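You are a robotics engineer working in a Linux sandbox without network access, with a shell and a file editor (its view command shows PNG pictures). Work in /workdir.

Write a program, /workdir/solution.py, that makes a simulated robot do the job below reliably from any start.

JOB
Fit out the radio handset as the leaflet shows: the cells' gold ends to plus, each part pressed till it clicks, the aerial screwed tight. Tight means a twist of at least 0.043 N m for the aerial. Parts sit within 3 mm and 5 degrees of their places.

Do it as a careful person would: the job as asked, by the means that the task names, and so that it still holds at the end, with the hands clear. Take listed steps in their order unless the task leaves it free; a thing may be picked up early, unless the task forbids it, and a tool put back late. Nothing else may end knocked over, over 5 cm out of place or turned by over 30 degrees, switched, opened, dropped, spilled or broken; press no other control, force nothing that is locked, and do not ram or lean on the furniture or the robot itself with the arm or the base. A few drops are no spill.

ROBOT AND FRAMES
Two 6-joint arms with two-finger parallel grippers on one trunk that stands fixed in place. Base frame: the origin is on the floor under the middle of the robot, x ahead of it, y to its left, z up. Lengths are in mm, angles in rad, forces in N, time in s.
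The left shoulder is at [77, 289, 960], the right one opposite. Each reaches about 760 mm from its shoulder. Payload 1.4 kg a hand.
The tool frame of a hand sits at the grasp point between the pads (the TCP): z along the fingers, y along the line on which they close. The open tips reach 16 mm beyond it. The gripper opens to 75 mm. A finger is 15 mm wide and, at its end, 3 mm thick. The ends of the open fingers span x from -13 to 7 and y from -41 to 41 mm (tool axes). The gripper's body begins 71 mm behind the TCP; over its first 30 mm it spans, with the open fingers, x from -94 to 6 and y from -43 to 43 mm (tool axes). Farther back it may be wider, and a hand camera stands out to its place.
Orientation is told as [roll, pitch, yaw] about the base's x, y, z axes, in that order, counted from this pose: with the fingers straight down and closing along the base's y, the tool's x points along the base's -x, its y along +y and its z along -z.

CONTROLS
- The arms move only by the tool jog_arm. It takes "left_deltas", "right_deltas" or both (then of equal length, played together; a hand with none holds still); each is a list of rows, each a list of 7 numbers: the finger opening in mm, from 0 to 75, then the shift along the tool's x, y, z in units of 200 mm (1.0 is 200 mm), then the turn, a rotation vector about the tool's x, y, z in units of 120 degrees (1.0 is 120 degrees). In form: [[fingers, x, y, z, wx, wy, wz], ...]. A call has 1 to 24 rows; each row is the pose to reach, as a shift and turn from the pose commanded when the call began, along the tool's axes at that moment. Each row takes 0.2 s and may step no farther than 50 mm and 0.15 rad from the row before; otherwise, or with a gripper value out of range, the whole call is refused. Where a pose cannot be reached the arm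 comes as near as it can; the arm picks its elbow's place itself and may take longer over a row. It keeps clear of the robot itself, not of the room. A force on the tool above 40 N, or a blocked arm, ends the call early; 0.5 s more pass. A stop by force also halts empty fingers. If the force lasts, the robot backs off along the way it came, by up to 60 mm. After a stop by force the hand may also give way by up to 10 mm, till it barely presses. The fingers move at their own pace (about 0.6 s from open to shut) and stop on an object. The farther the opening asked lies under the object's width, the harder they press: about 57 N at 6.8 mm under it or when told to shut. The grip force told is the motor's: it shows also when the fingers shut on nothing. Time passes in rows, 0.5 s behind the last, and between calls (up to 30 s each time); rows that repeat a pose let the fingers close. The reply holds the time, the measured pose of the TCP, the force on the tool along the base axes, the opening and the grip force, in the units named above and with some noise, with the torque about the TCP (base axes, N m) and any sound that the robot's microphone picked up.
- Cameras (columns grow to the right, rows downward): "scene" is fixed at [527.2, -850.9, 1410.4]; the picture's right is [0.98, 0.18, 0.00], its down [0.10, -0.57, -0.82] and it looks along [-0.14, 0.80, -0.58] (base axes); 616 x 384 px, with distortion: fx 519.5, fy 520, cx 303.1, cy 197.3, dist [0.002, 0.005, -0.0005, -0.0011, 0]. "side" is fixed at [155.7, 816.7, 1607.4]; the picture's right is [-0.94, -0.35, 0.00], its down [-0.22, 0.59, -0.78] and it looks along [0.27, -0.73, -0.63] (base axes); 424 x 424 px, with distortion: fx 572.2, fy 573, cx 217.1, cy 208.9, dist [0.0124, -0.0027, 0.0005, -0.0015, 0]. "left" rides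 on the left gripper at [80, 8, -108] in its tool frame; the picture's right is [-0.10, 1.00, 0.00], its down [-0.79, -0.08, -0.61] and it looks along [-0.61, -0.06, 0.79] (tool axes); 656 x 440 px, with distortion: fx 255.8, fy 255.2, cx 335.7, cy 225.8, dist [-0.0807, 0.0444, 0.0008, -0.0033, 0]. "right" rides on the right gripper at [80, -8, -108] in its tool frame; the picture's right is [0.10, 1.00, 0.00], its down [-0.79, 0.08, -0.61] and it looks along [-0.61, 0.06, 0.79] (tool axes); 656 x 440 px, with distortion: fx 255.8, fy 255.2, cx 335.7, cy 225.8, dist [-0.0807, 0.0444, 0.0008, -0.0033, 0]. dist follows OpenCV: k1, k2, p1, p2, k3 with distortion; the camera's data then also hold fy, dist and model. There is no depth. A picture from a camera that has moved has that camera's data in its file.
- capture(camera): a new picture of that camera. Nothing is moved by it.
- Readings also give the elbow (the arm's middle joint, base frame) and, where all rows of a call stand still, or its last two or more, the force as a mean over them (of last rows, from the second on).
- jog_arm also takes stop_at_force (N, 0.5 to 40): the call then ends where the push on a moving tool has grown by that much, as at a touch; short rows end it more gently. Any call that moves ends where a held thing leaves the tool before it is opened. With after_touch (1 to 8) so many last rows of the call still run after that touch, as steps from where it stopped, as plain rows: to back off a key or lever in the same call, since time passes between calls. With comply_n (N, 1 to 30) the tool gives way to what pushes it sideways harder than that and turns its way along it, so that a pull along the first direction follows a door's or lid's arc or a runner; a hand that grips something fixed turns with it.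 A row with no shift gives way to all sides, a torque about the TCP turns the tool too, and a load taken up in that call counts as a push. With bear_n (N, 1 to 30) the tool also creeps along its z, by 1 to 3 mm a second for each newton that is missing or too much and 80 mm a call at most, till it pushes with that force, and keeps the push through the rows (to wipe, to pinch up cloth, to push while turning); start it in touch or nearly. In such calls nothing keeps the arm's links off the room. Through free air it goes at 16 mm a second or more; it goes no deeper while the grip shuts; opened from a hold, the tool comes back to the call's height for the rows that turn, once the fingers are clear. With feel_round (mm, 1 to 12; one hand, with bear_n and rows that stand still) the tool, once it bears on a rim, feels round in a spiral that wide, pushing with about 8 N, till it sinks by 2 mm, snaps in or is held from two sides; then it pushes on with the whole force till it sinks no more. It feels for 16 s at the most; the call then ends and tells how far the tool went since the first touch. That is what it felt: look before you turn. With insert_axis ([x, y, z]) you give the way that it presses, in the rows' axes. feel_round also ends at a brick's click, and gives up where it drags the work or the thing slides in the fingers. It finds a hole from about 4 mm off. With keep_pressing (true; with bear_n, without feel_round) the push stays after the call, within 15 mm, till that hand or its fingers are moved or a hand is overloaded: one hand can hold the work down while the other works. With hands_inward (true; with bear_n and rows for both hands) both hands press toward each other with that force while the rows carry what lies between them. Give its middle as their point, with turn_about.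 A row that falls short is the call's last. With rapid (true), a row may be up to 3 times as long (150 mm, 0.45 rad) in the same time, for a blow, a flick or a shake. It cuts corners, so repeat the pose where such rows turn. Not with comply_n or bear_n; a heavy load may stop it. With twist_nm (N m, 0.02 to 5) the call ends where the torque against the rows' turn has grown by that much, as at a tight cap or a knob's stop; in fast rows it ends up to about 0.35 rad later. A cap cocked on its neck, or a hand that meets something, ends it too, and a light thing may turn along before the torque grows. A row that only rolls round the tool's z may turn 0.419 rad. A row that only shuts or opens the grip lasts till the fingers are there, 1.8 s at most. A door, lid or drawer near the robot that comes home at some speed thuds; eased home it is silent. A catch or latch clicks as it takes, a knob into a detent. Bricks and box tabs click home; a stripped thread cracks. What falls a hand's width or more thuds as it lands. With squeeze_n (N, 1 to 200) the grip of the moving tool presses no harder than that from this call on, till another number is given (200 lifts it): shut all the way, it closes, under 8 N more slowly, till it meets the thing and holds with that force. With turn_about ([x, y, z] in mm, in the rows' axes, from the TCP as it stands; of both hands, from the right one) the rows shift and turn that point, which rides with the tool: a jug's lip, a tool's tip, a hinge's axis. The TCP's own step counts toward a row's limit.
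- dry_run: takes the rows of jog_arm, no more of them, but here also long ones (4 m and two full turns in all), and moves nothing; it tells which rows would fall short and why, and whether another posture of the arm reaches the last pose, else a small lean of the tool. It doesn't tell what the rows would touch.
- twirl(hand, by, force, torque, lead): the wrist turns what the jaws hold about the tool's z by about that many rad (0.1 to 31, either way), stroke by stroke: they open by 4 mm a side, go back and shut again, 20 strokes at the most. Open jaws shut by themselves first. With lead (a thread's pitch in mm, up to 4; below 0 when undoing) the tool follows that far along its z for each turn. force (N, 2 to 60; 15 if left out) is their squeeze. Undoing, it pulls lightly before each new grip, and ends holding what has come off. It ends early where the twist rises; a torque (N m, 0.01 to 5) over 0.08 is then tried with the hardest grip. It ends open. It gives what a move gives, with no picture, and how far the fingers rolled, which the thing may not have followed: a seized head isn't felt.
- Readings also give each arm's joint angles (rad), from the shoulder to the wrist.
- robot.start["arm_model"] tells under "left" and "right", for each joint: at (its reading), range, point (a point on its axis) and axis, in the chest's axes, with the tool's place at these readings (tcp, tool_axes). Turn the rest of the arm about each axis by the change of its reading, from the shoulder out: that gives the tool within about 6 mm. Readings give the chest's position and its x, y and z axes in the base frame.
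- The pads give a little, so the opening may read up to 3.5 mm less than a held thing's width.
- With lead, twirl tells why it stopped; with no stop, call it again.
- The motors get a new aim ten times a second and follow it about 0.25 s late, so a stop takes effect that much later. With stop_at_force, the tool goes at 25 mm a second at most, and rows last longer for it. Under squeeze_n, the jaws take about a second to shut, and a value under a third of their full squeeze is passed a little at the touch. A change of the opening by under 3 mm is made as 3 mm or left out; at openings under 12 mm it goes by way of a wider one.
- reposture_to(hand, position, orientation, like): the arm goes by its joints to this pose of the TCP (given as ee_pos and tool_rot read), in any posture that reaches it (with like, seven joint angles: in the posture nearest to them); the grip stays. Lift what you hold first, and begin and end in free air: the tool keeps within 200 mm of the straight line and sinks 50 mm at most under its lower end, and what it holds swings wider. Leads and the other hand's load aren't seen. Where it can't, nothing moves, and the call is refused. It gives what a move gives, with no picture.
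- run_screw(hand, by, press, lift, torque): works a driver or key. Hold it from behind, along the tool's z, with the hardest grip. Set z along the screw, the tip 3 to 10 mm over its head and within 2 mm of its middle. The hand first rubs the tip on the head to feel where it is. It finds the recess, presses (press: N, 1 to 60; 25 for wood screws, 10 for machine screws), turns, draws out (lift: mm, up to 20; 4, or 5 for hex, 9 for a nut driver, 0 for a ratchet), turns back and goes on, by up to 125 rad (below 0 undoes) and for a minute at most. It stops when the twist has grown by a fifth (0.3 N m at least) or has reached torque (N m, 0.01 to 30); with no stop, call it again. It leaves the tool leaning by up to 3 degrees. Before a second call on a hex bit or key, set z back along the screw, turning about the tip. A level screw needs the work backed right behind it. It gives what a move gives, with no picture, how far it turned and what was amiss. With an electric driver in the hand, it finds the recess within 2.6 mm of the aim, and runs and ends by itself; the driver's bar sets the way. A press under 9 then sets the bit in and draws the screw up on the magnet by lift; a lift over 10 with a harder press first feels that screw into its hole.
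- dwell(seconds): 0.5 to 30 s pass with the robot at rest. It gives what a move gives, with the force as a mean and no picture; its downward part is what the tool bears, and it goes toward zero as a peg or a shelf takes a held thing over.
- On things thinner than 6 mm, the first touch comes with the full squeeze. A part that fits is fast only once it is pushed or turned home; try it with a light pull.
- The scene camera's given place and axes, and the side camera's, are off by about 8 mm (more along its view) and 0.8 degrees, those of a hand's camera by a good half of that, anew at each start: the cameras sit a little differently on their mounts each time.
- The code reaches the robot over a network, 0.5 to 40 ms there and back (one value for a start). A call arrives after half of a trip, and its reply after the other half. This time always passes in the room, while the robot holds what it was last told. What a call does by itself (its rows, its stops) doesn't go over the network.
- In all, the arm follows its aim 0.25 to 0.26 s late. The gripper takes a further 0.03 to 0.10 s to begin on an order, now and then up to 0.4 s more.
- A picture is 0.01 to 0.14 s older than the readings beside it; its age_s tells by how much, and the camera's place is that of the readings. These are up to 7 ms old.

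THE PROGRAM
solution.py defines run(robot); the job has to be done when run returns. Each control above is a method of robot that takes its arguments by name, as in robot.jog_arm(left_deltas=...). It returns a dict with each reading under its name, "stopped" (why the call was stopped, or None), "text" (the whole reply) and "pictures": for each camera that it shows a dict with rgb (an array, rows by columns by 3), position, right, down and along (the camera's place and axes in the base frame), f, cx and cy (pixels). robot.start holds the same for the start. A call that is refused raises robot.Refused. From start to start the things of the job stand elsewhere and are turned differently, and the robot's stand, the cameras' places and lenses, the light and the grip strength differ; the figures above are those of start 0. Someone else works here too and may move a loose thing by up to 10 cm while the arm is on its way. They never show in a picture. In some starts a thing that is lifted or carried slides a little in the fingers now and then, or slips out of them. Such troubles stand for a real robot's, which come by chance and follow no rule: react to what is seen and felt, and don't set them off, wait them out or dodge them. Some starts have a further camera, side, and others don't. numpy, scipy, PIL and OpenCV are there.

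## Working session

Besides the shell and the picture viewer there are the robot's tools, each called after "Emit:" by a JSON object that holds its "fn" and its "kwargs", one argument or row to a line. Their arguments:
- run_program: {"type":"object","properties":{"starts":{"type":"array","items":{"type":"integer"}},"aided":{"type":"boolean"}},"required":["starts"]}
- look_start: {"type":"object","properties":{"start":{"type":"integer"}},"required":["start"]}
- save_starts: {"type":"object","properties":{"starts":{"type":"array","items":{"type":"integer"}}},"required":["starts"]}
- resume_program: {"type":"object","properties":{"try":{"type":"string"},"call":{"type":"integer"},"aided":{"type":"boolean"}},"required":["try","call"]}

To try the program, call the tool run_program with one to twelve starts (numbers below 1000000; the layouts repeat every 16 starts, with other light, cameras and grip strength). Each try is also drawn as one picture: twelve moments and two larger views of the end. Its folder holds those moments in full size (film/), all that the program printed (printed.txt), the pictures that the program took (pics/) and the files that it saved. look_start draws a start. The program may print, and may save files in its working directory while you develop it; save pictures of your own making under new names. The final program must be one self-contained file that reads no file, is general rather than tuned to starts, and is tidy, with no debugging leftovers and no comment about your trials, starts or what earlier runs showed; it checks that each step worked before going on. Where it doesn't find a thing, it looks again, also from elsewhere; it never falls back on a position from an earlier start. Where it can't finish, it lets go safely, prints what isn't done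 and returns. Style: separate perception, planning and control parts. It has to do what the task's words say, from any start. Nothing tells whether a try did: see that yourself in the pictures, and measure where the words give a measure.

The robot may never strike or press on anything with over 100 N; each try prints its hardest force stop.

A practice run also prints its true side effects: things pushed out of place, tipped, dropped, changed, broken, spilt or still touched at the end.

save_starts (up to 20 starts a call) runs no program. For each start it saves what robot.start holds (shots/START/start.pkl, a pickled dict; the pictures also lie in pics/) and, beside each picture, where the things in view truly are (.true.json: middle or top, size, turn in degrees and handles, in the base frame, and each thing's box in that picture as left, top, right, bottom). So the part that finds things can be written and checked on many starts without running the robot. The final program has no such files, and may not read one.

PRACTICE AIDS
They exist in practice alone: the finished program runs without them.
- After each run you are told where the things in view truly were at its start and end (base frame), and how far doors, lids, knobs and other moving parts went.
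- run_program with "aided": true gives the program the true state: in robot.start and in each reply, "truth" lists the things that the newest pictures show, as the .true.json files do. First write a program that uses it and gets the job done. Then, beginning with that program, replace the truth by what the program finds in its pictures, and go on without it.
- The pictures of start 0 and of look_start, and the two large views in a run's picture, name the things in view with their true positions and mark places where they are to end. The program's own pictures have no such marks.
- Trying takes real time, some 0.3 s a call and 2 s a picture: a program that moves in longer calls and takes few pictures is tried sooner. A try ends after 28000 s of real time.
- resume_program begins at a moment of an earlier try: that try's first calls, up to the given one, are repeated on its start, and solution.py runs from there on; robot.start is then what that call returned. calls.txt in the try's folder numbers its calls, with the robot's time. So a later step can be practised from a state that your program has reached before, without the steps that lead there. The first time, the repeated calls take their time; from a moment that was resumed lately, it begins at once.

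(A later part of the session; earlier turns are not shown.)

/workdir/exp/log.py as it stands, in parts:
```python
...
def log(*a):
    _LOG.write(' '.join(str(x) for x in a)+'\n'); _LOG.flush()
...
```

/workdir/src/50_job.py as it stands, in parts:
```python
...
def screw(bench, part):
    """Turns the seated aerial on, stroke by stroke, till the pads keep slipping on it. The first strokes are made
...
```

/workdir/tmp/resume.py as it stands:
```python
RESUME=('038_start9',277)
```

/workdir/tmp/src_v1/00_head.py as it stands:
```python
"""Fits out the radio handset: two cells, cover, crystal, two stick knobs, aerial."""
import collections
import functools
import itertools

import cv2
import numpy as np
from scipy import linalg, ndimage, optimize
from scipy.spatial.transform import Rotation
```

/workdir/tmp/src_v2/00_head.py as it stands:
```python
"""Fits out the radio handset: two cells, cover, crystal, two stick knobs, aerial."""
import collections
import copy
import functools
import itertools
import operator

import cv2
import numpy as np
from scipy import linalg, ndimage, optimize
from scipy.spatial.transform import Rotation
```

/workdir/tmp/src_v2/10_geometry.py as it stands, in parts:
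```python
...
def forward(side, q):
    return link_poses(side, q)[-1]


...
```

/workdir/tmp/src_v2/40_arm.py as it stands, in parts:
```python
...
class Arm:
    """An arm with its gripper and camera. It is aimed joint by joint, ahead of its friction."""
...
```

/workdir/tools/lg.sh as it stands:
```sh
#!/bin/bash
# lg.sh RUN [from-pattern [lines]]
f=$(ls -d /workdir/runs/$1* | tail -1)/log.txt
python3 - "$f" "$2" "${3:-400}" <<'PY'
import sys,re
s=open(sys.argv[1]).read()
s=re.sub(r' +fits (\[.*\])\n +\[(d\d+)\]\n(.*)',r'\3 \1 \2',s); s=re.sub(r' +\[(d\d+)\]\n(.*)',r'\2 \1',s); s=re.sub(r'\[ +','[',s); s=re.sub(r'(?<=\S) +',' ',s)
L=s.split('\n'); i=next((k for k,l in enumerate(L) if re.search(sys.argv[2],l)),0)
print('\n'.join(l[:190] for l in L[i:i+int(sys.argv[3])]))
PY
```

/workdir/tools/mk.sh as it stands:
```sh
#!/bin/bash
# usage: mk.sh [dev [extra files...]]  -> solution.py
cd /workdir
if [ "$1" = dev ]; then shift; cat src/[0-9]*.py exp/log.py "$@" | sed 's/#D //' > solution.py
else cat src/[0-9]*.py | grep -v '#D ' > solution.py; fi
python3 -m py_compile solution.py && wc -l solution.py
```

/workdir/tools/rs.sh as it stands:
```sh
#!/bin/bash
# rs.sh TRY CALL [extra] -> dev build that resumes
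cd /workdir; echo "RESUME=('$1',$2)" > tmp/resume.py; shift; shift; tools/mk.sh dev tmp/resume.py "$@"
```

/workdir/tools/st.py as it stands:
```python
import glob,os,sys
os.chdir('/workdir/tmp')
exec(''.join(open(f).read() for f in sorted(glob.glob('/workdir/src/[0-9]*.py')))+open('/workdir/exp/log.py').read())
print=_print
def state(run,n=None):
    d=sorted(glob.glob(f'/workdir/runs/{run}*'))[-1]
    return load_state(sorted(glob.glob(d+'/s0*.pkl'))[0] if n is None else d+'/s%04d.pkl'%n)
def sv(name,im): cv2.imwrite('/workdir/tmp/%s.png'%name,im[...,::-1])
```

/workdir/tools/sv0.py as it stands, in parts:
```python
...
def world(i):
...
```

```bash
cd /workdir && grep  '  screw' runs/0[34]*/log.txt | uniq -c; grep -h -A12 '  screw' runs/041_start13/log.txt | grep stroke | head -3;  grep -h -B3 STOP runs/032_start1/log.txt | cut -c1-500 | head; for r in 038_start4 038_start5 038_start7 038_start8 038_start10 041_start11; do grep -h 'stroke 4' runs/$r/log.txt; done;  cat > tmp/t1.py <<'EOF'
exec(open('/workdir/tools/st.py').read())
import glob
f=sorted(glob.glob('/workdir/runs/041_start13/s0*.pkl'))[-4:]; print(f)
EOF
python3 tmp/t1.py
```

```text
      1 runs/030_start0/log.txt:  screw right angle 97 lean 30
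      1 runs/031_start0/log.txt:  screw right angle 97 lean 30
      1 runs/031_start0/log.txt:  screw left angle 97 lean 30
      9 runs/032_start1/log.txt:  screw left angle 97 lean 22
     28 runs/032_start2/log.txt:  screw right angle 97 lean 15
     16 runs/032_start3/log.txt:  screw left angle 97 lean 15
      1 runs/033_start1/log.txt:  screw left angle 97 lean 28
      1 runs/033_start2/log.txt:  screw right angle 97 lean 28
      2 runs/033_start3/log.txt:  screw left angle 97 lean 28
      1 runs/038_start10/log.txt:  screw right angle 97 lean 28
      1 runs/038_start4/log.txt:  screw left angle 97 lean 28
      1 runs/038_start5/log.txt:  screw right angle 97 lean 28
      1 runs/038_start7/log.txt:  screw left angle 97 lean 28
      1 runs/038_start8/log.txt:  screw left angle 97 lean 28
      1 runs/038_start9/log.txt:  screw right angle 97 lean 28
      1 runs/041_start11/log.txt:  screw left angle 97 lean 28
      4 runs/041_start13/log.txt:  screw left angle 97 lean 28
      4 runs/041_start14/log.txt:  screw left angle 97 lean 28
    stroke 1 w 27.9 turned -97.1 [ 40.0 -80.0  80.0] [-6.4  1.4  0.3] q [91.1 29.2] lag [ -6  29 -25  19 -19 -16] off [-0.2  0.1 18.1] 
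    stroke 2 w 27.9 turned -96.8 [ 60.0 -70.0  60.0] [-4.9  0.4  0.5] q [90.9 29.1] lag [ -7  27 -22  18 -21 -21] off [ 0.6 -0.2 17.4] 
    stroke 3 w 13.9 turned -97.3 [-10.0 -10.0  50.0] [-5.9  1.7  4.4] q [90.5 29.4] lag [ -9  44  -1  32  -1 -17] off [ 0.8  0.6 15.3] 
    stroke 4 w 13.6 turned -97.3 [ 50.0 -50.0  60.0] [-6.2  2.3  3.8] q [85.0 29.5] lag [ -9  44   0  33  -6 -15] off [ 0.0  0.0 15.8] 
    stroke 4 w 13.9 turned -97.1 [-20.0  70.0  80.0] [-2.7 -3.5  3.6] q [86.3 33.5] lag [10 44  0 33  3 19] off [ 0.2  0.3 17.1] 
    stroke 4 w 14.1 turned -97.3 [100.0 -50.0 100.0] [-6.4  1.8  4.9] q [67.4 41.6] lag [ -9  47  -1  33  -1 -15] off [-0.7  0.5 15.7] 
    stroke 4 w 13.7 turned -97.2 [  30.0 -170.0   60.0] [-5.2  1.7  4.4] q [85.4 33.5] lag [-11  47  -5  38  -7 -18] off [-0.8  0.4 14.4] 
    stroke 4 w 14.1 turned -96.9 [30.0 20.0 70.0] [-3.8 -3.6  5.1] q [90.9 32.0] lag [ 8 45 -5 38 -4 24] off [ 0.7  1.0 16.0] 
    stroke 4 w 13.9 turned -97.0 [ 20.0 -60.0  80.0] [-3.7  0.8  3.7] q [95.5 29.7] lag [-10  43   0  29  -4 -21] off [ 1.2  0.6 17.2] 
['/workdir/runs/041_start13/s0489.pkl', '/workdir/runs/041_start13/s0514.pkl', '/workdir/runs/041_start13/s0540.pkl', '/workdir/runs/041_start13/s0565.pkl']
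```

```bash
cd /workdir && grep -h -B1 STOP runs/033_start3/log.txt | cut -c1-600; grep -n '@\|screw\|TROUBLE' runs/041_start13/log.txt | tail -14 | cut -c1-100; cat > tmp/h.py <<'EOF'
def hook(bench):
    part=bench.world.parts[-1]; part.attempts=1
    arm=bench.arms['left']; r=arm.robot; _grip=Arm.grip
    def grip(self,opening,**k):
        if self.opening==0 and opening>0:
            log('lag',(self.aim-self.motors)*1000,'cmd',forward('left',self.aim)[:3,3],'is',forward('left',self.motors)[:3,3])
            for o in (0,16,20,28):
                for d in ([0,0,0,0,0,0],[0,0,-.01,0,0,0],[0,0,-.05,0,0,0],[0,0,.05,0,0,0]):
                    log(o,d,r.dry_run(left_deltas=[[o]+d])['text'][:300])
        _grip(self,opening,**k)
    Arm.grip=grip
    try: screw(bench,part)
    except Trouble as t: log(t,arm.reply['text'])
    return True
EOF
tools/rs.sh 041_start13 489 tmp/h.py
```

```text
    stroke 5 w 13.8 turned -96.9 [ 60.0 -10.0  90.0] [-3.9 -0.6  4.3] q [97.3 29.8] lag [ -8  47 -10  44  -1 -24] off [ 0.1  0.5 16.2] 
   STOP [[229, 694, 1689, 564, 1170, -813], [229, 694, 1689, 564, 1170, -813], [229, 694, 1689, 564, 1170, -813]] [ 237.1  660.6 1694.8  531.8 1167.5 -796.3] {}
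356:  @433 
375:  @465 
377:  screw left angle 97 lean 28
387:  TROUBLE the left arm stopped: out of reach clock 877.4
388:  @489 
389:  screw left angle 97 lean 28
399:  TROUBLE the left arm stopped: out of reach clock 935.4
400:  @514 
401:  screw left angle 97 lean 28
411:  TROUBLE the left arm stopped: out of reach clock 995.8
412:  @540 
413:  screw left angle 97 lean 28
423:  TROUBLE the left arm stopped: out of reach clock 1053.2
424:  @565 
2384 solution.py
```

Emit:
{"fn": "resume_program", "kwargs": {
  "try": "041_start13",
  "call": 489
}}

```text
start 13: the program ran to its end; ended at 946 s after 41 calls; force stops 0; side effects: none; picture: runs/042_start13/film.png
truly, at the start (base frame, mm): radio handset middle [455.0, 110.0, 767.0], turned -90.0 degrees; green cell middle [595.0, -16.0, 747.0], turned 80.0 degrees; green cell middle [382.0, -3.0, 747.0], turned -161.0 degrees; cell cover middle [575.0, 86.0, 752.0], turned -170.0 degrees; crystal middle [347.0, 275.0, 744.0], turned 98.0 degrees; red stick knob middle [498.0, 254.0, 750.0], turned -41.0 degrees; blue stick knob middle [342.0, 68.0, 750.0], turned -90.0 degrees; aerial middle [514.0, -124.0, 798.0], turned -112.0 degrees; yellow two-by-two sloped brick middle [405.0, -315.0, 752.0], turned 87.0 degrees; toy wheel middle [485.0, -411.0, 754.0], turned to 0.0 degrees (shut 0.0, open 360.0); red two-by-two sloped brick middle [480.0, -315.0, 752.0], turned 92.0 degrees; black two-by-two sloped brick middle [405.0, -225.0, 752.0], turned 94.0 degrees; toy wheel middle [485.0, -509.0, 754.0], turned to 0.0 degrees (shut 0.0, open 360.0); dark grey wheeled base middle [525.0, -460.0, 758.0], turned -90.0 degrees; black two-by-two sloped brick middle [480.0, -225.0,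 752.0], turned 97.0 degrees; toy wheel middle [565.0, -411.0, 754.0], turned to 0.0 degrees (shut 0.0, open 360.0)
truly, at the end (base frame, mm): radio handset middle [454.0, 111.0, 767.0], turned -90.0 degrees; green cell middle [418.0, 111.0, 782.0], turned -91.0 degrees; green cell middle [448.0, 111.0, 782.0], turned -91.0 degrees; cell cover middle [433.0, 111.0, 782.0], turned 89.0 degrees; crystal middle [495.0, 151.0, 782.0], turned 89.0 degrees; red stick knob middle [446.0, 171.0, 794.0], turned -57.0 degrees; blue stick knob middle [446.0, 51.0, 794.0], turned -123.0 degrees; aerial middle [494.0, 111.0, 827.0], turned 72.0 degrees; cell holder middle [463.0, -104.0, 750.0], turned -112.0 degrees; leaflet middle [739.0, 48.0, 873.0], turned -88.0 degrees; yellow two-by-two sloped brick middle [405.0, -315.0, 752.0], turned 87.0 degrees; black two-by-two sloped brick middle [480.0, -225.0, 752.0], turned 97.0 degrees; red two-by-two sloped brick middle [555.0, -225.0, 752.0], turned -90.0 degrees; black two-by-two sloped brick middle [405.0, -225.0, 752.0], turned 94.0 degrees; red two-by-two sloped brick middle [480.0, -315.0, 752.0], turned 92.0 degrees; toy wheel middle [485.0, -411.0, 754.0], turned to 0.0 degrees (shut 0.0, open 360.0)
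truly, parts that move: toy wheel turns from 0 (shut) to 360 (open) degrees: 0 at the start, 0 to 0 on the way, 0 at the end; toy wheel turns from 0 (shut) to 360 (open) degrees: 0 at the start, 0 to 0 on the way, 0 at the end; toy wheel turns from 0 (shut) to 360 (open) degrees: 0 at the start, 0 to 0 on the way, 0 at the end; toy wheel turns from 0 (shut) to 360 (open) degrees: 0 at the start, 0 to 0 on the way, 0 at the end
```

```bash
cd /workdir && cat runs/042*/log.txt | grep -v 'handset moved\|path\|held' | cut -c1-400 | head -60
```

```text
  screw left angle 97 lean 28
    stroke 1 w 28.1 turned -96.9 [ 50.0 -30.0  60.0] [-5.5  1.1  1.0] q [92.4 27.7] lag [ -7  28 -25  21 -20 -20] off [-0.8  0.4 17.8] 
    stroke 2 w 28.1 turned -96.9 [ 40.0 -80.0  70.0] [-5.5  1.7  0.7] q [92.2 27.9] lag [ -9  27 -23  17 -22 -20] off [-0.6  0.9 17.1] 
    stroke 3 w 13.8 turned -96.9 [ 10.0 100.0  60.0] [-4.3  0.0  4.7] q [91.6 28.2] lag [ -8  44  -3  36  -1 -22] off [ 0.6  0.5 15.9] 
lag [ -8.3  44.2  -3.0  36.1  -1.4 -22.3] cmd [483.0 119.2 791.7] is [494.3 110.8 812.4]
0 [0, 0, 0, 0, 0, 0] every row is in reach
0 [0, 0, -0.01, 0, 0, 0] every row is in reach
0 [0, 0, -0.05, 0, 0, 0] every row is in reach
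0 [0, 0, 0.05, 0, 0, 0] every row is in reach
16 [0, 0, 0, 0, 0, 0] every row is in reach
16 [0, 0, -0.01, 0, 0, 0] every row is in reach
16 [0, 0, -0.05, 0, 0, 0] every row is in reach
16 [0, 0, 0.05, 0, 0, 0] every row is in reach
20 [0, 0, 0, 0, 0, 0] every row is in reach
20 [0, 0, -0.01, 0, 0, 0] every row is in reach
20 [0, 0, -0.05, 0, 0, 0] every row is in reach
20 [0, 0, 0.05, 0, 0, 0] every row is in reach
28 [0, 0, 0, 0, 0, 0] every row is in reach
28 [0, 0, -0.01, 0, 0, 0] every row is in reach
28 [0, 0, -0.05, 0, 0, 0] every row is in reach
28 [0, 0, 0.05, 0, 0, 0] every row is in reach
   STOP [[332, 736, 1595, 528, 1162, -956], [332, 736, 1595, 528, 1162, -956], [332, 736, 1595, 528, 1162, -956]] [ 341.9  689.6 1596.7  493.2 1162.4 -938.0] {'left hand out of reach, approached as far as the arm can': "row 1 (row 1: the arm can't take that pose from this posture; short by 0.0 mm and 0.07 rad)"}
the left arm stopped: out of reach clock: 946.2
left_ee_pos: [494.6, 109.8, 813.9]
left_tool_rot: [0.077, -0.534, -1.377]
left_force: [-0.1, 0.7, -0.3]
left_mean force: [-0.33, 0.21, 0.92]
left_wrist_torque: [-0.01, -0.03, 0.01]
left_width: 27.7
left_grip_force: 0.0
left_joint angles: [0.342, 0.689, 0.0, 1.597, 0.494, 1.162, -0.937]
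left_elbow: [237.0, 237.1, 1163.8]
left hand out of reach, approached as far as the arm can: row 1 (row 1: the arm can't take that pose from this posture; short by 0.0 mm and 0.07 rad)
right_ee_pos: [312.5, -313.4, 1083.1]
right_tool_rot: [0.031, -0.545, -0.069]
right_force: [1.8, 0.6, 1.5]
right_mean force: [2.21, 1.26, 2.32]
right_wrist_torque: [0.0, -0.03, -0.08]
right_width: 20.7
right_grip_force: 0.0
right_joint angles: [-0.077, -0.328, 0.0, 1.726, 1.199, 1.536, -0.005]
right_elbow: [-5.1, -294.9, 1209.9]
left joints allow a turn about the tool's z of: [1.047, -3.142]
chest position: [-0.0, -0.1, 960.1]
chest axes: [[1.0, 0.0, 0.0], [0.0, 1.0, 0.0], [0.0, 0.0, 1.0]]
```

```bash
cd /workdir && tools/lg.sh 041_start15 'take red' 30 | grep -v 'held False\| trim \|path' | cut -c1-170 | head -14; ls runs/041_start1[345]/*nohandset.jpg | head -20; python3 - <<'EOF'
import cv2,glob,numpy as np
fs=sum([sorted(glob.glob('/workdir/runs/041_start%d/*nohandset.jpg'%s))[:3] for s in (13,14,15)],[])
ims=[cv2.resize(cv2.imread(f),None,fx=.45,fy=.45,interpolation=cv2.INTER_AREA) for f in fs]
cv2.imwrite('/workdir/tmp/a.png',np.vstack([np.hstack(ims[k:k+3]) for k in (0,3,6)]))
EOF
```

```text
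  take red knob left cost 2.5 lean 30 skew 0.0 opening 38 [394.3 266.3 748.2]
    part [0.6 0.7 -0.1 -0.0 0.0 -0.5] d031
    part [-0.4 -1.3 -0.4 -0.0 0.0 -0.6] d032
    width 16.1 of 17.5 [1.7 -0.0 0.0 -0.1 0.1 -0.5]
  @302 
  deliver red knob seat lean 30 [593.6 63.8 808.7]
    handset not seen
    handset not seen
    handset not seen
  TROUBLE the handset is not where it was clock 618.9 d039
  @309 
  look round 0
  @323 
  deliver red knob seat lean 30 [593.7 63.7 808.4]
runs/041_start13/d051_nohandset.jpg
runs/041_start13/d053_nohandset.jpg
runs/041_start13/d055_nohandset.jpg
runs/041_start14/d011_nohandset.jpg
runs/041_start14/d061_nohandset.jpg
runs/041_start14/d063_nohandset.jpg
runs/041_start14/d065_nohandset.jpg
runs/041_start14/d067_nohandset.jpg
runs/041_start14/d075_nohandset.jpg
runs/041_start14/d077_nohandset.jpg
runs/041_start14/d079_nohandset.jpg
runs/041_start14/d082_nohandset.jpg
runs/041_start15/d035_nohandset.jpg
runs/041_start15/d037_nohandset.jpg
runs/041_start15/d039_nohandset.jpg
runs/041_start15/d041_nohandset.jpg
runs/041_start15/d043_nohandset.jpg
runs/041_start15/d045_nohandset.jpg
runs/041_start15/d047_nohandset.jpg
runs/041_start15/d049_nohandset.jpg
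```

View /workdir/tmp/a.png

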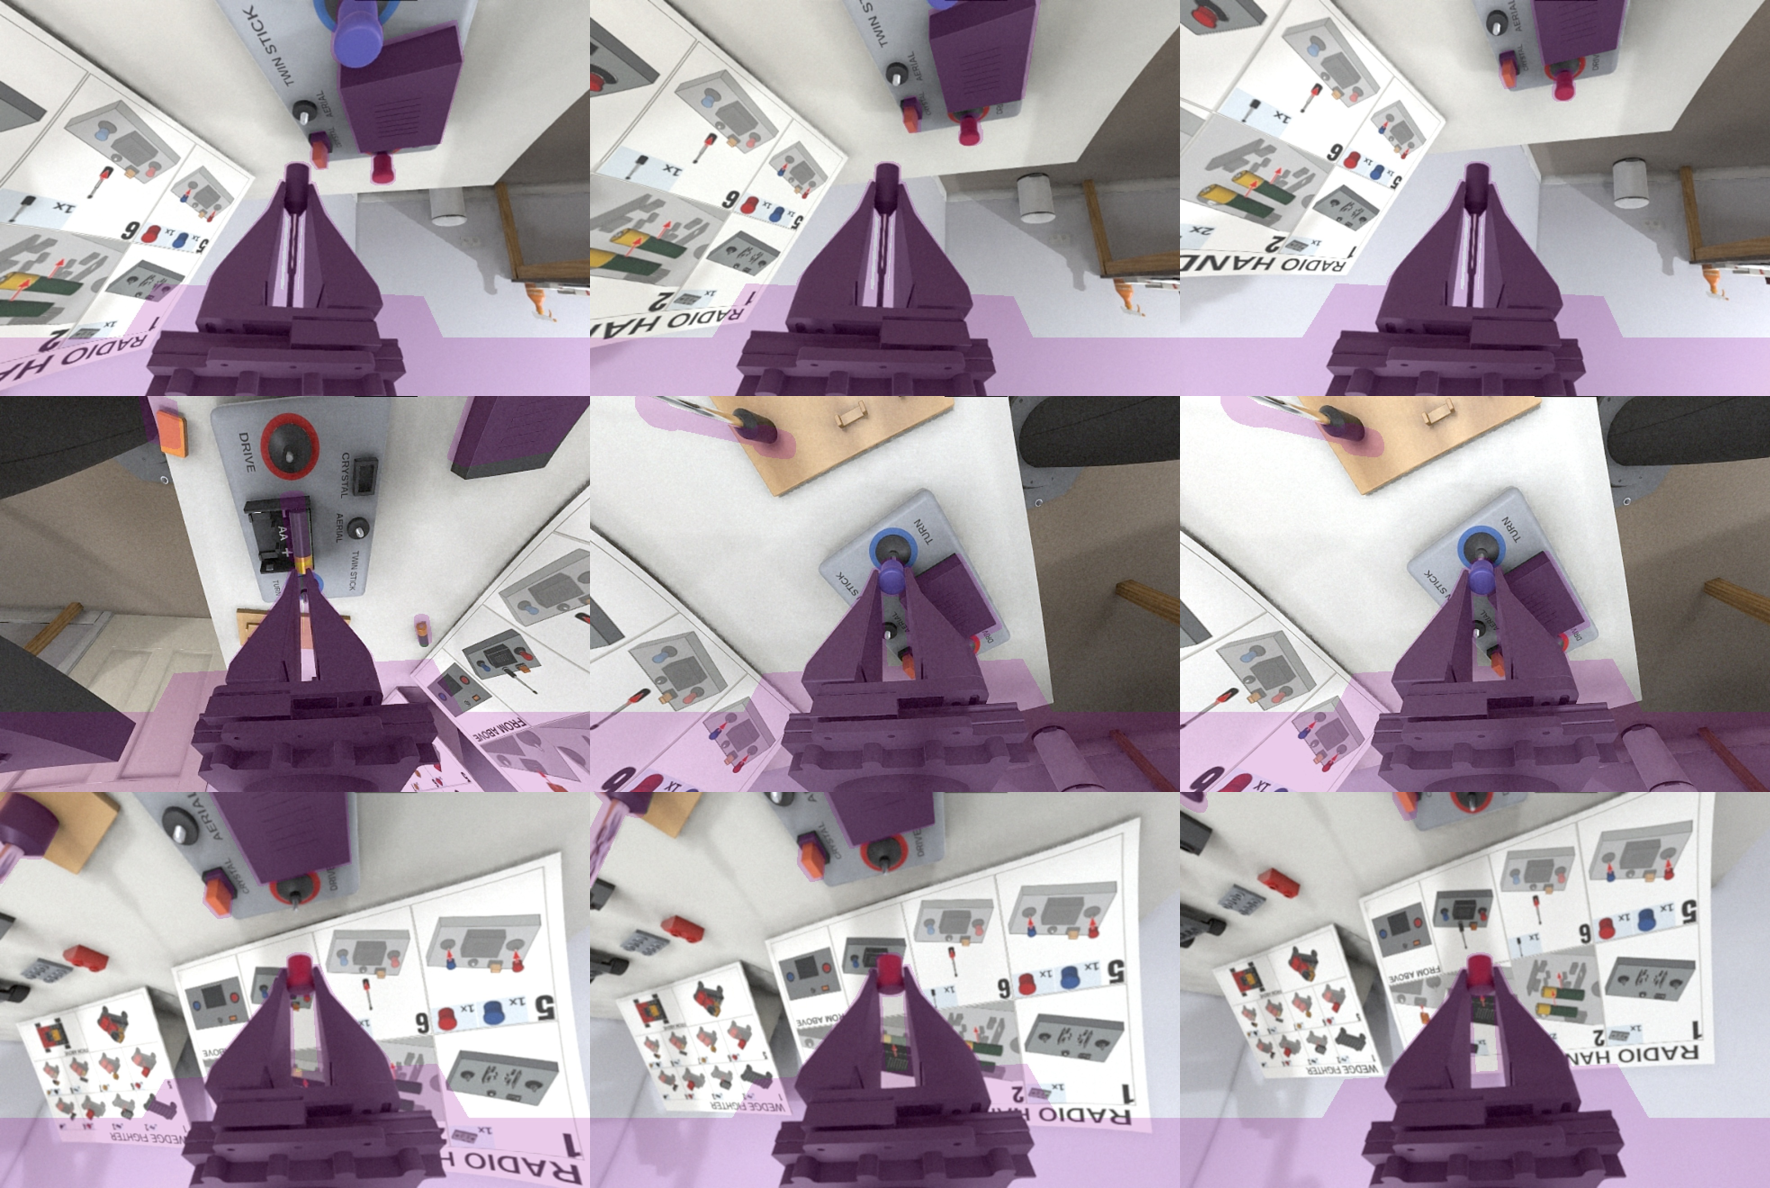

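```bash
cd /workdir && tools/lg.sh 041_start14 calibrated 900 | grep -v 'held False\| trim \|path\|sunk\|trimmed\|^  @' | cut -c1-140 | head -190
```

```text
calibrated 26 misfit 1.16 [459.1 26.5 743.6] -77.85332037284036 [True, True]
  found cell [([612.0, -45.0, 750.0], 0.88), ([621.0, -158.0, 751.0], 0.76)]
  found cover [([588.0, 119.0, 755.0], 0.89)]
  found crystal [([355.0, 78.0, 747.0], 0.96)]
  found red knob [([515.0, 264.0, 754.0], 1.0)]
  found blue knob [([430.0, 150.0, 754.0], 0.99)]
  found aerial [([514.0, -145.0, 802.0], 1.0)]
  take first cell right cost 11.9 lean 37 skew 0.0 opening 70 [612.0 -45.3 750.4]
    part None d001
    part None d002
    part None d003
  TROUBLE the first cell is not where it was clock 169.9
  look round 0
  found cell [([656.0, -133.0, 751.0], 0.78), ([622.0, -157.0, 750.0], 0.75)]
  found cover [([588.0, 118.0, 755.0], 0.94)]
  found crystal [([356.0, 77.0, 747.0], 0.97)]
  found red knob [([514.0, 263.0, 753.0], 1.0)]
  found blue knob [([430.0, 149.0, 753.0], 1.0)]
  found aerial [([514.0, -145.0, 802.0], 0.95)]
  take first cell right cost 4.3 lean 30 skew 0.0 opening 34 [621.6 -157.3 750.4]
    part [3.0 -0.6 -1.2 -0.0 0.1 2.1] d004
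    part None d005
    part None d006
    part None d007
    width 13.0 of 14.0 [-3.1 -5.2 -1.5 0.4 -0.6 0.5]
  deliver first cell seat lean 16 [453.4 24.7 803.0]
    handset moved [-0.1 0.5 1.3 0.0 0.0 -0.1]
    handset moved [-0.4 -0.8 -1.0 0.0 -0.2 0.1]
    in -1 [3.7 0.2 4.5 -0.1 -0.2 -0.2] [-0.5 0.4 1.7] w 12.7 
    3.5 [-4.3 -0.2 4.1 -0.2 0.0 -0.1] [-6.8 -6.4 -0.6] w 12.7 
    -2.0 [-5.1 -0.4 0.4 -0.1 0.0 -0.1] [-0.2 0.2 1.0] w 12.7 
  poke first cell left 0.0 lean 8
    handset not seen
    handset moved [11.5 5.4 0.6 0.1 -0.1 -1.1]
  poke first cell right 17.0 lean 0
    handset moved [-11.0 -3.9 -0.7 -0.1 0.2 0.9]
    8 [0.0 0.7 -0.2] [3.8 1.8 8.1] snap
FITTED first cell clock 370.0
  take second cell right cost 9.9 lean 38 skew 0.6 opening 51 [655.9 -133.0 750.5]
    part [2.4 -0.8 -0.0 -0.3 -0.2 -0.7] d012
    part [2.3 -1.4 -0.4 -0.0 -0.0 -2.6] d013
  TROUBLE a pose is out of reach clock 382.1
  take second cell right cost 11.1 lean 40 skew 0.0 opening 70 [660.5 -135.1 750.1]
    part [-3.1 1.7 1.7 -0.1 -0.0 2.4] d014
    part [-2.0 -1.2 1.0 -0.1 -0.1 -0.9] d015
    part [-1.0 -0.7 0.0 -0.2 -0.1 -1.1] d016
    width 48.9 of 50.0 [-1.7 -0.8 0.5 -0.8 -0.1 -1.0]
  deliver second cell relay lean 0 [401.0 -238.1 762.3]
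  take second cell right cost 1.3 lean 0 skew 0.0 opening 34 [400.3 -240.0 750.6]
    part [0.5 -0.7 0.2 -0.0 -0.1 -0.3] d019
    part None d020
    width 13.0 of 14.0 [0.3 -1.1 2.1 0.2 0.1 0.2]
  deliver second cell seat lean 12 [425.7 16.5 801.1]
    handset moved [-1.0 -1.2 0.3 -0.1 0.0 0.1]
    handset moved [0.2 -0.2 -0.2 -0.0 -0.1 0.0]
    in 1 [-2.8 -0.2 4.1 -0.1 -0.1 -0.1] [-0.9 -0.2 1.3] w 13.0 
    3.5 [1.3 -0.5 0.4 -0.3 -0.0 -0.1] [4.7 5.1 -0.2] w 13.0 
    -2.0 [0.5 0.1 -1.3 -0.0 0.4 0.0] [4.2 5.3 1.1] w 13.0 
  poke second cell left 0.0 lean 0
    handset moved [8.7 1.8 0.2 0.1 -0.0 -0.5]
    8 [2.1 1.3 3.4] [1.6 -1.3 6.8] 
    14 [1.4 0.5 -1.5] [1.3 1.4 10.7] 
    20 [0.9 0.2 -4.9] [2.5 -0.9 19.6] snap
FITTED second cell clock 529.6
  take cover left cost 2.3 lean 30 skew 0.0 opening 74 [588.3 118.3 754.7]
    part [11.6 -14.7 0.9 -0.0 -0.1 -1.2] d024
  TROUBLE a pose is out of reach clock 533.0
  take cover left cost 6.7 lean 38 skew 0.0 opening 74 [599.9 103.6 755.6]
    part None d025
    part None d026
  TROUBLE the cover is not where it was clock 545.0
  look round 0
  found cover [([588.0, 118.0, 755.0], 0.97)]
  found crystal [([356.0, 77.0, 747.0], 0.97)]
  found red knob [([514.0, 263.0, 754.0], 1.0)]
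  found blue knob [([430.0, 149.0, 754.0], 1.0)]
  found aerial [([514.0, -146.0, 802.0], 0.99)]
  take cover left cost 2.4 lean 23 skew 0.0 opening 75 [588.4 118.1 754.8]
    part None d027
    part None d028
  TROUBLE the cover is not where it was clock 618.5
  look round 1
  found cover [([590.0, 118.0, 755.0], 0.86)]
  found crystal [([356.0, 76.0, 747.0], 0.95)]
  found red knob [([515.0, 264.0, 753.0], 0.96)]
  found blue knob [([432.0, 149.0, 753.0], 0.98)]
  found aerial [([514.0, -146.0, 802.0], 1.0)]
  take cover left cost 4.4 lean 23 skew 0.0 opening 75 [590.0 118.0 755.1]
    part None d029
    part [9.1 -8.2 0.7 -0.0 -0.1 -0.5] d030
  TROUBLE a pose is out of reach clock 789.5
  take cover left cost 8.6 lean 38 skew 0.0 opening 74 [599.1 109.8 755.8]
    part [-0.1 -5.0 0.6 -0.1 -0.1 -0.8] d031
    part None d032
    width 53.3 of 53.8 [-0.2 1.3 -1.1 -0.1 -0.1 0.1]
  deliver cover seat lean 37 [436.9 25.6 800.1]
    handset moved [1.4 -1.1 0.6 -0.1 -0.2 -0.1]
    handset moved [-0.6 -0.4 -1.7 -0.2 0.1 -0.1]
    lowered [0.3 -0.5 14.8] [-0.9 0.9 0.3] [-4.5 3.4 2.1] w 53.3 
    try [0.0 0.0] sight [1.0 -0.1] height 0.5
    10 [0.5 -1.1 -1.6] [-0.7 1.1 0.2] [0.7 -1.1 6.4] w 53.3 
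    16 [-1.1 -2.9 -5.3] [-0.8 1.6 0.0] [-2.6 1.2 14.7] w 53.3 snap
FITTED cover clock 845.8
  take crystal right cost 11.2 lean 45 skew 0.0 opening 36 [356.1 76.5 747.4]
    part [-1.1 0.8 -0.1 -0.2 0.0 1.1] d036
    part None d037
    width 14.8 of 16.0 [-0.1 -0.2 0.1 0.1 -0.2 0.2]
  deliver crystal relay lean -44 [441.1 9.9 823.5]
  take crystal left cost 1.3 lean 15 skew 0.0 opening 36 [436.2 22.2 807.1]
    part [-1.7 -1.2 -0.2 -0.1 -0.0 -1.4] d040
    part [0.0 -0.6 -0.4 -0.1 -0.1 1.6] d041
    width 14.8 of 16.0 [-0.6 0.5 0.0 0.4 -0.0 1.6]
  deliver crystal relay lean 14 [438.8 220.6 773.1]
  take crystal left cost 1.3 lean 15 skew 0.0 opening 36 [438.5 219.8 755.6]
    part [-0.9 0.7 -0.2 -0.0 -0.1 -1.5] d044
    part [-1.3 0.5 -0.7 -0.0 -0.1 2.1] d045
    width 14.8 of 16.0 [-0.6 0.9 0.0 0.9 0.5 2.1]
  deliver crystal seat lean 13 [487.3 72.1 803.4]
    handset moved [5.0 3.9 1.3 0.5 -0.1 -0.2]
    handset moved [-0.4 0.1 -0.2 -0.1 0.0 0.1]
    lowered [-0.2 0.2 7.3] [0.2 0.7 -0.2] [-2.0 1.8 1.4] w 14.8 
    try [0.0 0.0] sight [0.1 1.0] height 1.3
    10 [-0.4 -1.0 -0.6] [-0.1 0.6 -0.1] [-1.1 0.9 6.4] w 14.8 
    16 [-0.0 -1.4 -3.0] [-0.2 0.6 -0.1] [1.4 0.1 13.4] w 14.8 snap
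FITTED crystal clock 985.2
  take red knob left cost 1.1 lean 8 skew 0.0 opening 38 [514.8 263.7 753.3]
    part [2.6 -0.5 0.0 0.0 0.0 3.1] d049
    part [0.1 1.3 -0.2 0.0 0.0 -0.2] d050
    width 16.1 of 17.5 [-0.2 -0.7 0.4 -0.3 0.2 0.0]
  deliver red knob seat lean 7 [440.8 78.5 814.3]
    handset moved [-3.8 -2.0 1.5 -0.1 -0.3 0.3]
    handset moved [-0.9 -0.9 -1.9 -0.1 0.1 -0.0]
    handset moved [-0.2 -0.0 0.2 -0.0 -0.1 0.1]
    lowered [-0.4 -0.9 7.8] [-0.7 1.2 -0.3] [-4.0 2.1 0.4] w 16.1 
    try [0.0 0.0] sight [0.7 0.7] height 1.4
    10 [0.1 -0.8 -0.1] [-0.8 1.2 -0.2] [1.7 -0.8 9.2] w 16.1 
    16 [0.2 -1.3 -2.0] [-0.9 1.2 -0.2] [1.3 -1.3 13.8] w 16.1 
    22 [-0.3 -1.5 -4.5] [-1.0 1.2 -0.2] [0.8 -2.0 20.2] w 16.1 snap
FITTED red knob clock 1028.3
  take blue knob left cost 1.6 lean -8 skew 0.0 opening 38 [431.6 148.5 753.4]
    part [-1.0 -0.2 0.0 -0.0 0.0 -2.0] d055
    part [-0.1 0.5 -0.0 -0.0 0.0 0.2] d056
    width 16.1 of 17.5 [-1.2 -0.3 -0.5 0.1 -0.1 0.5]
  deliver blue knob seat lean -7 [460.4 -35.9 815.5]
    handset moved [10.5 5.3 0.5 0.2 0.4 -1.0]
  deliver blue knob seat lean -7 [470.2 -41.6 815.7]
    handset moved [-2.0 -0.8 0.9 0.1 -0.3 0.4]
    handset not seen
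    lowered [0.5 -0.1 10.7] [-0.4 0.3 0.1] [-7.2 4.3 2.2] w 16.1 
    try [0.0 0.0] sight [-0.8 0.6] height 10.5
    handset not seen
    lowered [-0.4 -0.0 10.9] [-0.6 0.7 -0.1] [0.1 0.0 3.0] w 16.1 
    try [-0.9 0.5] sight [-0.8 0.6] height 10.4
    handset not seen
    lowered [-0.5 1.4 10.7] [-0.6 0.5 -0.2] [-6.9 6.2 3.4] w 16.1 
    try [-1.3 1.4] sight [-0.8 0.6] height 10.4
    handset not seen
    lowered [0.8 -2.0 10.8] [-0.3 0.5 -0.2] [-3.0 2.3 2.6] w 16.1 
    try [0.9 -1.1] sight [-0.8 0.6] height 10.4
    handset moved [3.2 1.0 -0.8 0.0 -0.1 -0.4]
    handset moved [1.5 0.6 0.1 0.0 -0.1 -0.1]
    lowered [-1.4 1.1 11.1] [-0.2 0.2 -0.1] [-8.2 5.4 2.6] w 16.1 
    try [-2.1 0.5] sight [-0.8 0.6] height 10.6
    handset moved [1.2 0.4 0.5 0.0 -0.0 -0.1]
    lowered [1.4 -1.2 9.0] [-0.7 0.6 0.2] [-1.9 0.6 1.1] w 16.1 
    try [1.4 -0.1] sight [-0.8 0.6] height 2.8
    10 [-0.9 -1.5 0.5] [-1.0 0.6 0.5] [0.3 -0.2 11.3] w 16.1 
    16 [-1.8 -2.3 -1.7] [-1.2 0.8 0.5] [0.5 -0.4 14.1] w 16.1 
    22 [-3.1 -2.5 -4.5] [-1.2 1.2 0.6] [-2.5 1.4 19.9] w 16.1 snap
FITTED blue knob clock 1234.5
  take aerial right cost 2.7 lean 23 skew 0.0 opening 34 [513.7 -146.2 801.9]
    part [1.0 0.3 0.4 -0.1 0.1 -0.4] d071
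    part None d072
    width 13.3 of 14.5 [-0.2 0.9 0.6 -0.2 -0.0 0.2]
  deliver aerial seat lean 23 [501.3 17.6 814.3]
    handset not seen
    handset not seen
    handset not seen
  TROUBLE the handset is not where it was clock 1283.3 d079
  look round 0
  deliver aerial seat lean 23 [493.3 30.9 813.0]
    handset moved [-0.1 -0.9 0.7 -0.1 0.1 -0.1]
    handset moved [0.2 -0.6 -0.2 -0.1 -0.1 0.0]
    lowered [0.3 -0.6 6.9] [-1.0 -0.1 -0.1] [-4.5 -2.0 0.7] w 13.3 
    try [0.0 0.0] sight [-0.9 0.3] height 4.2
  screw left angle 97 lean 28
    handset moved [4.2 2.4 -0.5 0.3 -0.2 -0.2]
    handset moved [-1.6 -2.4 -0.7 0.2 0.1 0.0]
    stroke 1 w 28.1 turned -96.6 [-20.0 -10.0 90.0] [-5.9 2.1 -0.6] q [74.8 32.6] lag [-6 31 -23 16 -18 -25] off [-1.6 0.0 19.4] 
    handset moved [-0.9 0.7 0.2 -0.2 -0.1 0.2]
```

```bash
cd /workdir && ls && wc -l src/* && cat src/00_head.py src/10_geometry.py
```

```text
__pycache__
exp
pics
runs
shots
solution.py
src
start0
tmp
tools
    14 src/00_head.py
   162 src/10_geometry.py
   139 src/20_view.py
   140 src/21_handset.py
   109 src/23_outline.py
    24 src/24_hand.py
   124 src/25_calibration.py
   207 src/26_parts.py
    91 src/27_room.py
    54 src/30_survey.py
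   216 src/31_clearance.py
   261 src/32_holds.py
   217 src/40_arm.py
   186 src/45_bench.py
   338 src/50_job.py
  2282 total
"""Fits out the radio handset: two cells, cover, crystal, two stick knobs, aerial."""
import collections
import contextlib
import copy
import functools
import itertools
import operator

import cv2
import numpy as np
from scipy import linalg, ndimage, optimize
from scipy.spatial.transform import Rotation


# ======================================================================================
# Geometry and kinematics. Poses are 4 x 4 matrices in mm; most helpers take batches.
# ======================================================================================

X, Y, Z = np.eye(3)
FINGERS_DOWN = np.diag([-1.0, 1.0, -1.0])
SIDES = {"left": 1, "right": -1}
JOINT_LOW = np.array([-2.58, -1.535, 0.55, -1.535, 0.035, -2.059])
JOINT_HIGH = np.array([3.01, 2.059, 3.054, 1.535, 3.106, 2.059])
ARM_BASE = np.array([60.0, 300.0, 960.0])
SHOULDER, UPPER_ARM, FOREARM, WRIST, HAND = 20.0, 264.0, (245.0, 60.0), 74.0, (166.3, 44.0)


def unit(v):
    return v / np.maximum(np.linalg.norm(v, axis=-1, keepdims=True), 1e-12)


def pose(rotation=np.eye(3), position=(0.0, 0.0, 0.0)):
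    rotation, position = np.asarray(rotation, float), np.asarray(position, float)
    out = np.zeros(np.broadcast_shapes(rotation.shape[:-2], position.shape[:-1]) + (4, 4))
    out[..., :3, :3], out[..., :3, 3], out[..., 3, 3] = rotation, position, 1.0
    return out


def shift(x=0.0, y=0.0, z=0.0):
    return pose(position=np.stack(np.broadcast_arrays(x, y, z), -1))


def turn(axis, angle):
    """Pose that turns about an axis through the origin."""
    vector = np.asarray(axis, float) * np.asarray(angle, float)[..., None]
    matrix = Rotation.from_rotvec(vector.reshape(-1, 3)).as_matrix()
    return pose(matrix.reshape(vector.shape[:-1] + (3, 3)))


def about(point, angle):
    """Pose that turns about the upright through a point."""
    return pose(position=point) @ turn(Z, angle) @ pose(position=-point)


def twist(v):
    """Pose from three shifts and a rotation vector."""
    v = np.asarray(v, float)
    return pose(position=v[..., :3]) @ turn(v[..., 3:], 1.0)


def untwist(T):
    vector = Rotation.from_matrix(T[..., :3, :3].reshape(-1, 3, 3)).as_rotvec()
    return np.concatenate([T[..., :3, 3], vector.reshape(T.shape[:-2] + (3,))], -1)


def inverse(T):
    back = np.swapaxes(T[..., :3, :3], -1, -2)
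    return pose(back, -(back @ T[..., :3, 3:])[..., 0])


def apply(T, points):
    """Points (... x 3) under one pose, or points (n x 3) under a batch of poses."""
    offset = T[:3, 3] if T.ndim == 2 else T[..., None, :3, 3]
    return np.asarray(points, float) @ np.swapaxes(T[..., :3, :3], -1, -2) + offset


def blend(start, end, fractions):
    """Poses along the straight way from start to end."""
    fractions = np.asarray(fractions, float)
    turning = untwist(inverse(start) @ end)[3:]
    way = start @ turn(turning, fractions)
    way[..., :3, 3] = start[:3, 3] + fractions[..., None] * (end - start)[:3, 3]
    return way


def tilt_of(T):
    """Angle between a pose's z axis and the upright."""
    return np.arccos(np.clip(T[..., 2, 2], -1.0, 1.0))


def heading_of(T):
    return np.arctan2(T[..., 1, 0], T[..., 0, 0])


def link_poses(side, q):
    """Frames of the six joints and of the tool."""
    sign, q = SIDES[side], np.moveaxis(np.asarray(q, float), -1, 0)
    steps = (pose(position=ARM_BASE * (1, sign, 1)) @ turn(-sign * Z, q[0]),
             shift(x=SHOULDER) @ turn(Y, q[1]),
             shift(z=UPPER_ARM) @ turn(Y, q[2] - np.pi / 2),
             shift(FOREARM[0], 0.0, FOREARM[1]) @ turn(Y, q[3]),
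             shift(x=WRIST) @ turn(sign * Z, q[4] - np.pi / 2),
             turn(-sign * X, q[5]),
             shift(HAND[0], 0.0, -HAND[1]) @ turn(Y, np.pi / 2))
    return list(itertools.accumulate(steps, np.matmul))


def forward(side, q):
    return link_poses(side, q)[-1]


def jacobian(side, q):
    """Shift and turn of the tool (base axes) for each joint."""
    sign, frames = SIDES[side], link_poses(side, q)
    axes = np.stack([f[..., :3, :3] @ a for f, a in zip(frames, (-sign * Z, Y, Y, Y, sign * Z, -sign * X))], -2)
    levers = np.stack([frames[-1][..., :3, 3] - f[..., :3, 3] for f in frames[:6]], -2)
    return np.swapaxes(np.concatenate([np.cross(axes, levers), axes], -1), -1, -2)


def backward(side, T):
    """Elbow-up joint angles for tool poses; NaN where they are out of reach."""
    sign, x, z = SIDES[side], T[..., :3, 0], T[..., :3, 2]
    wrist = T[..., :3, 3] - HAND[1] * x - HAND[0] * z - ARM_BASE * (1, sign, 1)
    azimuth = np.arctan2(wrist[..., 1], wrist[..., 0])
    out = unit(wrist * (1, 1, 0))
    across = np.cross(Z, out)
    pitch = np.arctan2(-z[..., 2], (z * out).sum(-1))
    along = np.cos(pitch)[..., None] * out - np.sin(pitch)[..., None] * Z
    knuckle = wrist - WRIST * along
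    radius, height, forearm = (knuckle * out).sum(-1) - SHOULDER, knuckle[..., 2], np.hypot(*FOREARM)
    cosine = (radius ** 2 + height ** 2 - UPPER_ARM ** 2 - forearm ** 2) / (2 * UPPER_ARM * forearm)
    bend = np.arccos(np.where(np.abs(cosine) <= 1, cosine, np.nan))
    lean = np.arctan2(radius, height) - np.arctan2(forearm * np.sin(bend), UPPER_ARM + forearm * np.cos(bend))
    elbow = bend + np.arctan2(FOREARM[1], FOREARM[0])
    under = np.cross(across, along)
    roll = np.arctan2((np.cross(under, x) * z).sum(-1), (under * x).sum(-1))
    swing = np.arcsin(np.clip((z * across).sum(-1), -1, 1))
    return np.stack([-sign * azimuth, lean, elbow, pitch - lean - elbow + np.pi / 2,
                     np.pi / 2 + sign * swing, -sign * roll], -1)


def read_motors(side, T, q):
    """The joint angles that best agree with both the reading T of the tool's pose and their own, coarser reading q."""
    weights = np.repeat([1 / 0.1, 1 / 0.0005], 3)
    slopes, now = weights[:, None] * jacobian(side, q), forward(side, q)
    errors = weights * np.append((T - now)[:3, 3], untwist(T @ inverse(now))[3:])
    return q + np.linalg.solve(slopes.T @ slopes + spread([0.001] * 6), slopes.T @ errors)


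def joint_room(q):
    """Distance of the nearest joint from its limit; -1 where there is no posture."""
    return np.nan_to_num(np.minimum(q - JOINT_LOW, JOINT_HIGH - q).min(-1), nan=-1.0)


def robust_fit(residuals, start, steps, prior, rounds=4):
    """Gauss-Newton fit that discounts outliers.

    residuals maps a batch of parameter vectors to errors in standard deviations, prior is the
    information on the parameters' being zero. Returns the parameters, the information that the
    errors gave on them, and the last errors."""
    x, steps = np.array(start, float), np.asarray(steps, float)
    for _ in range(rounds):
        errors = residuals(x + np.vstack([np.zeros(len(x)), np.diag(steps)]))
        slopes = (errors[1:] - errors[0]) / steps[:, None]
        scale = max(2.0, 2.0 * np.median(np.abs(errors[0])))
        weighted = slopes / (1 + (errors[0] / scale) ** 2)
        information = weighted @ slopes.T
        x -= np.linalg.solve(information + prior, weighted @ errors[0] + prior @ x)
    return x, information, residuals(x[None])[0]


def spread(*sigmas):
    """Information matrix of independent parameters with these standard deviations."""
    return np.diag(1.0 / np.square(np.hstack(sigmas)))
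```

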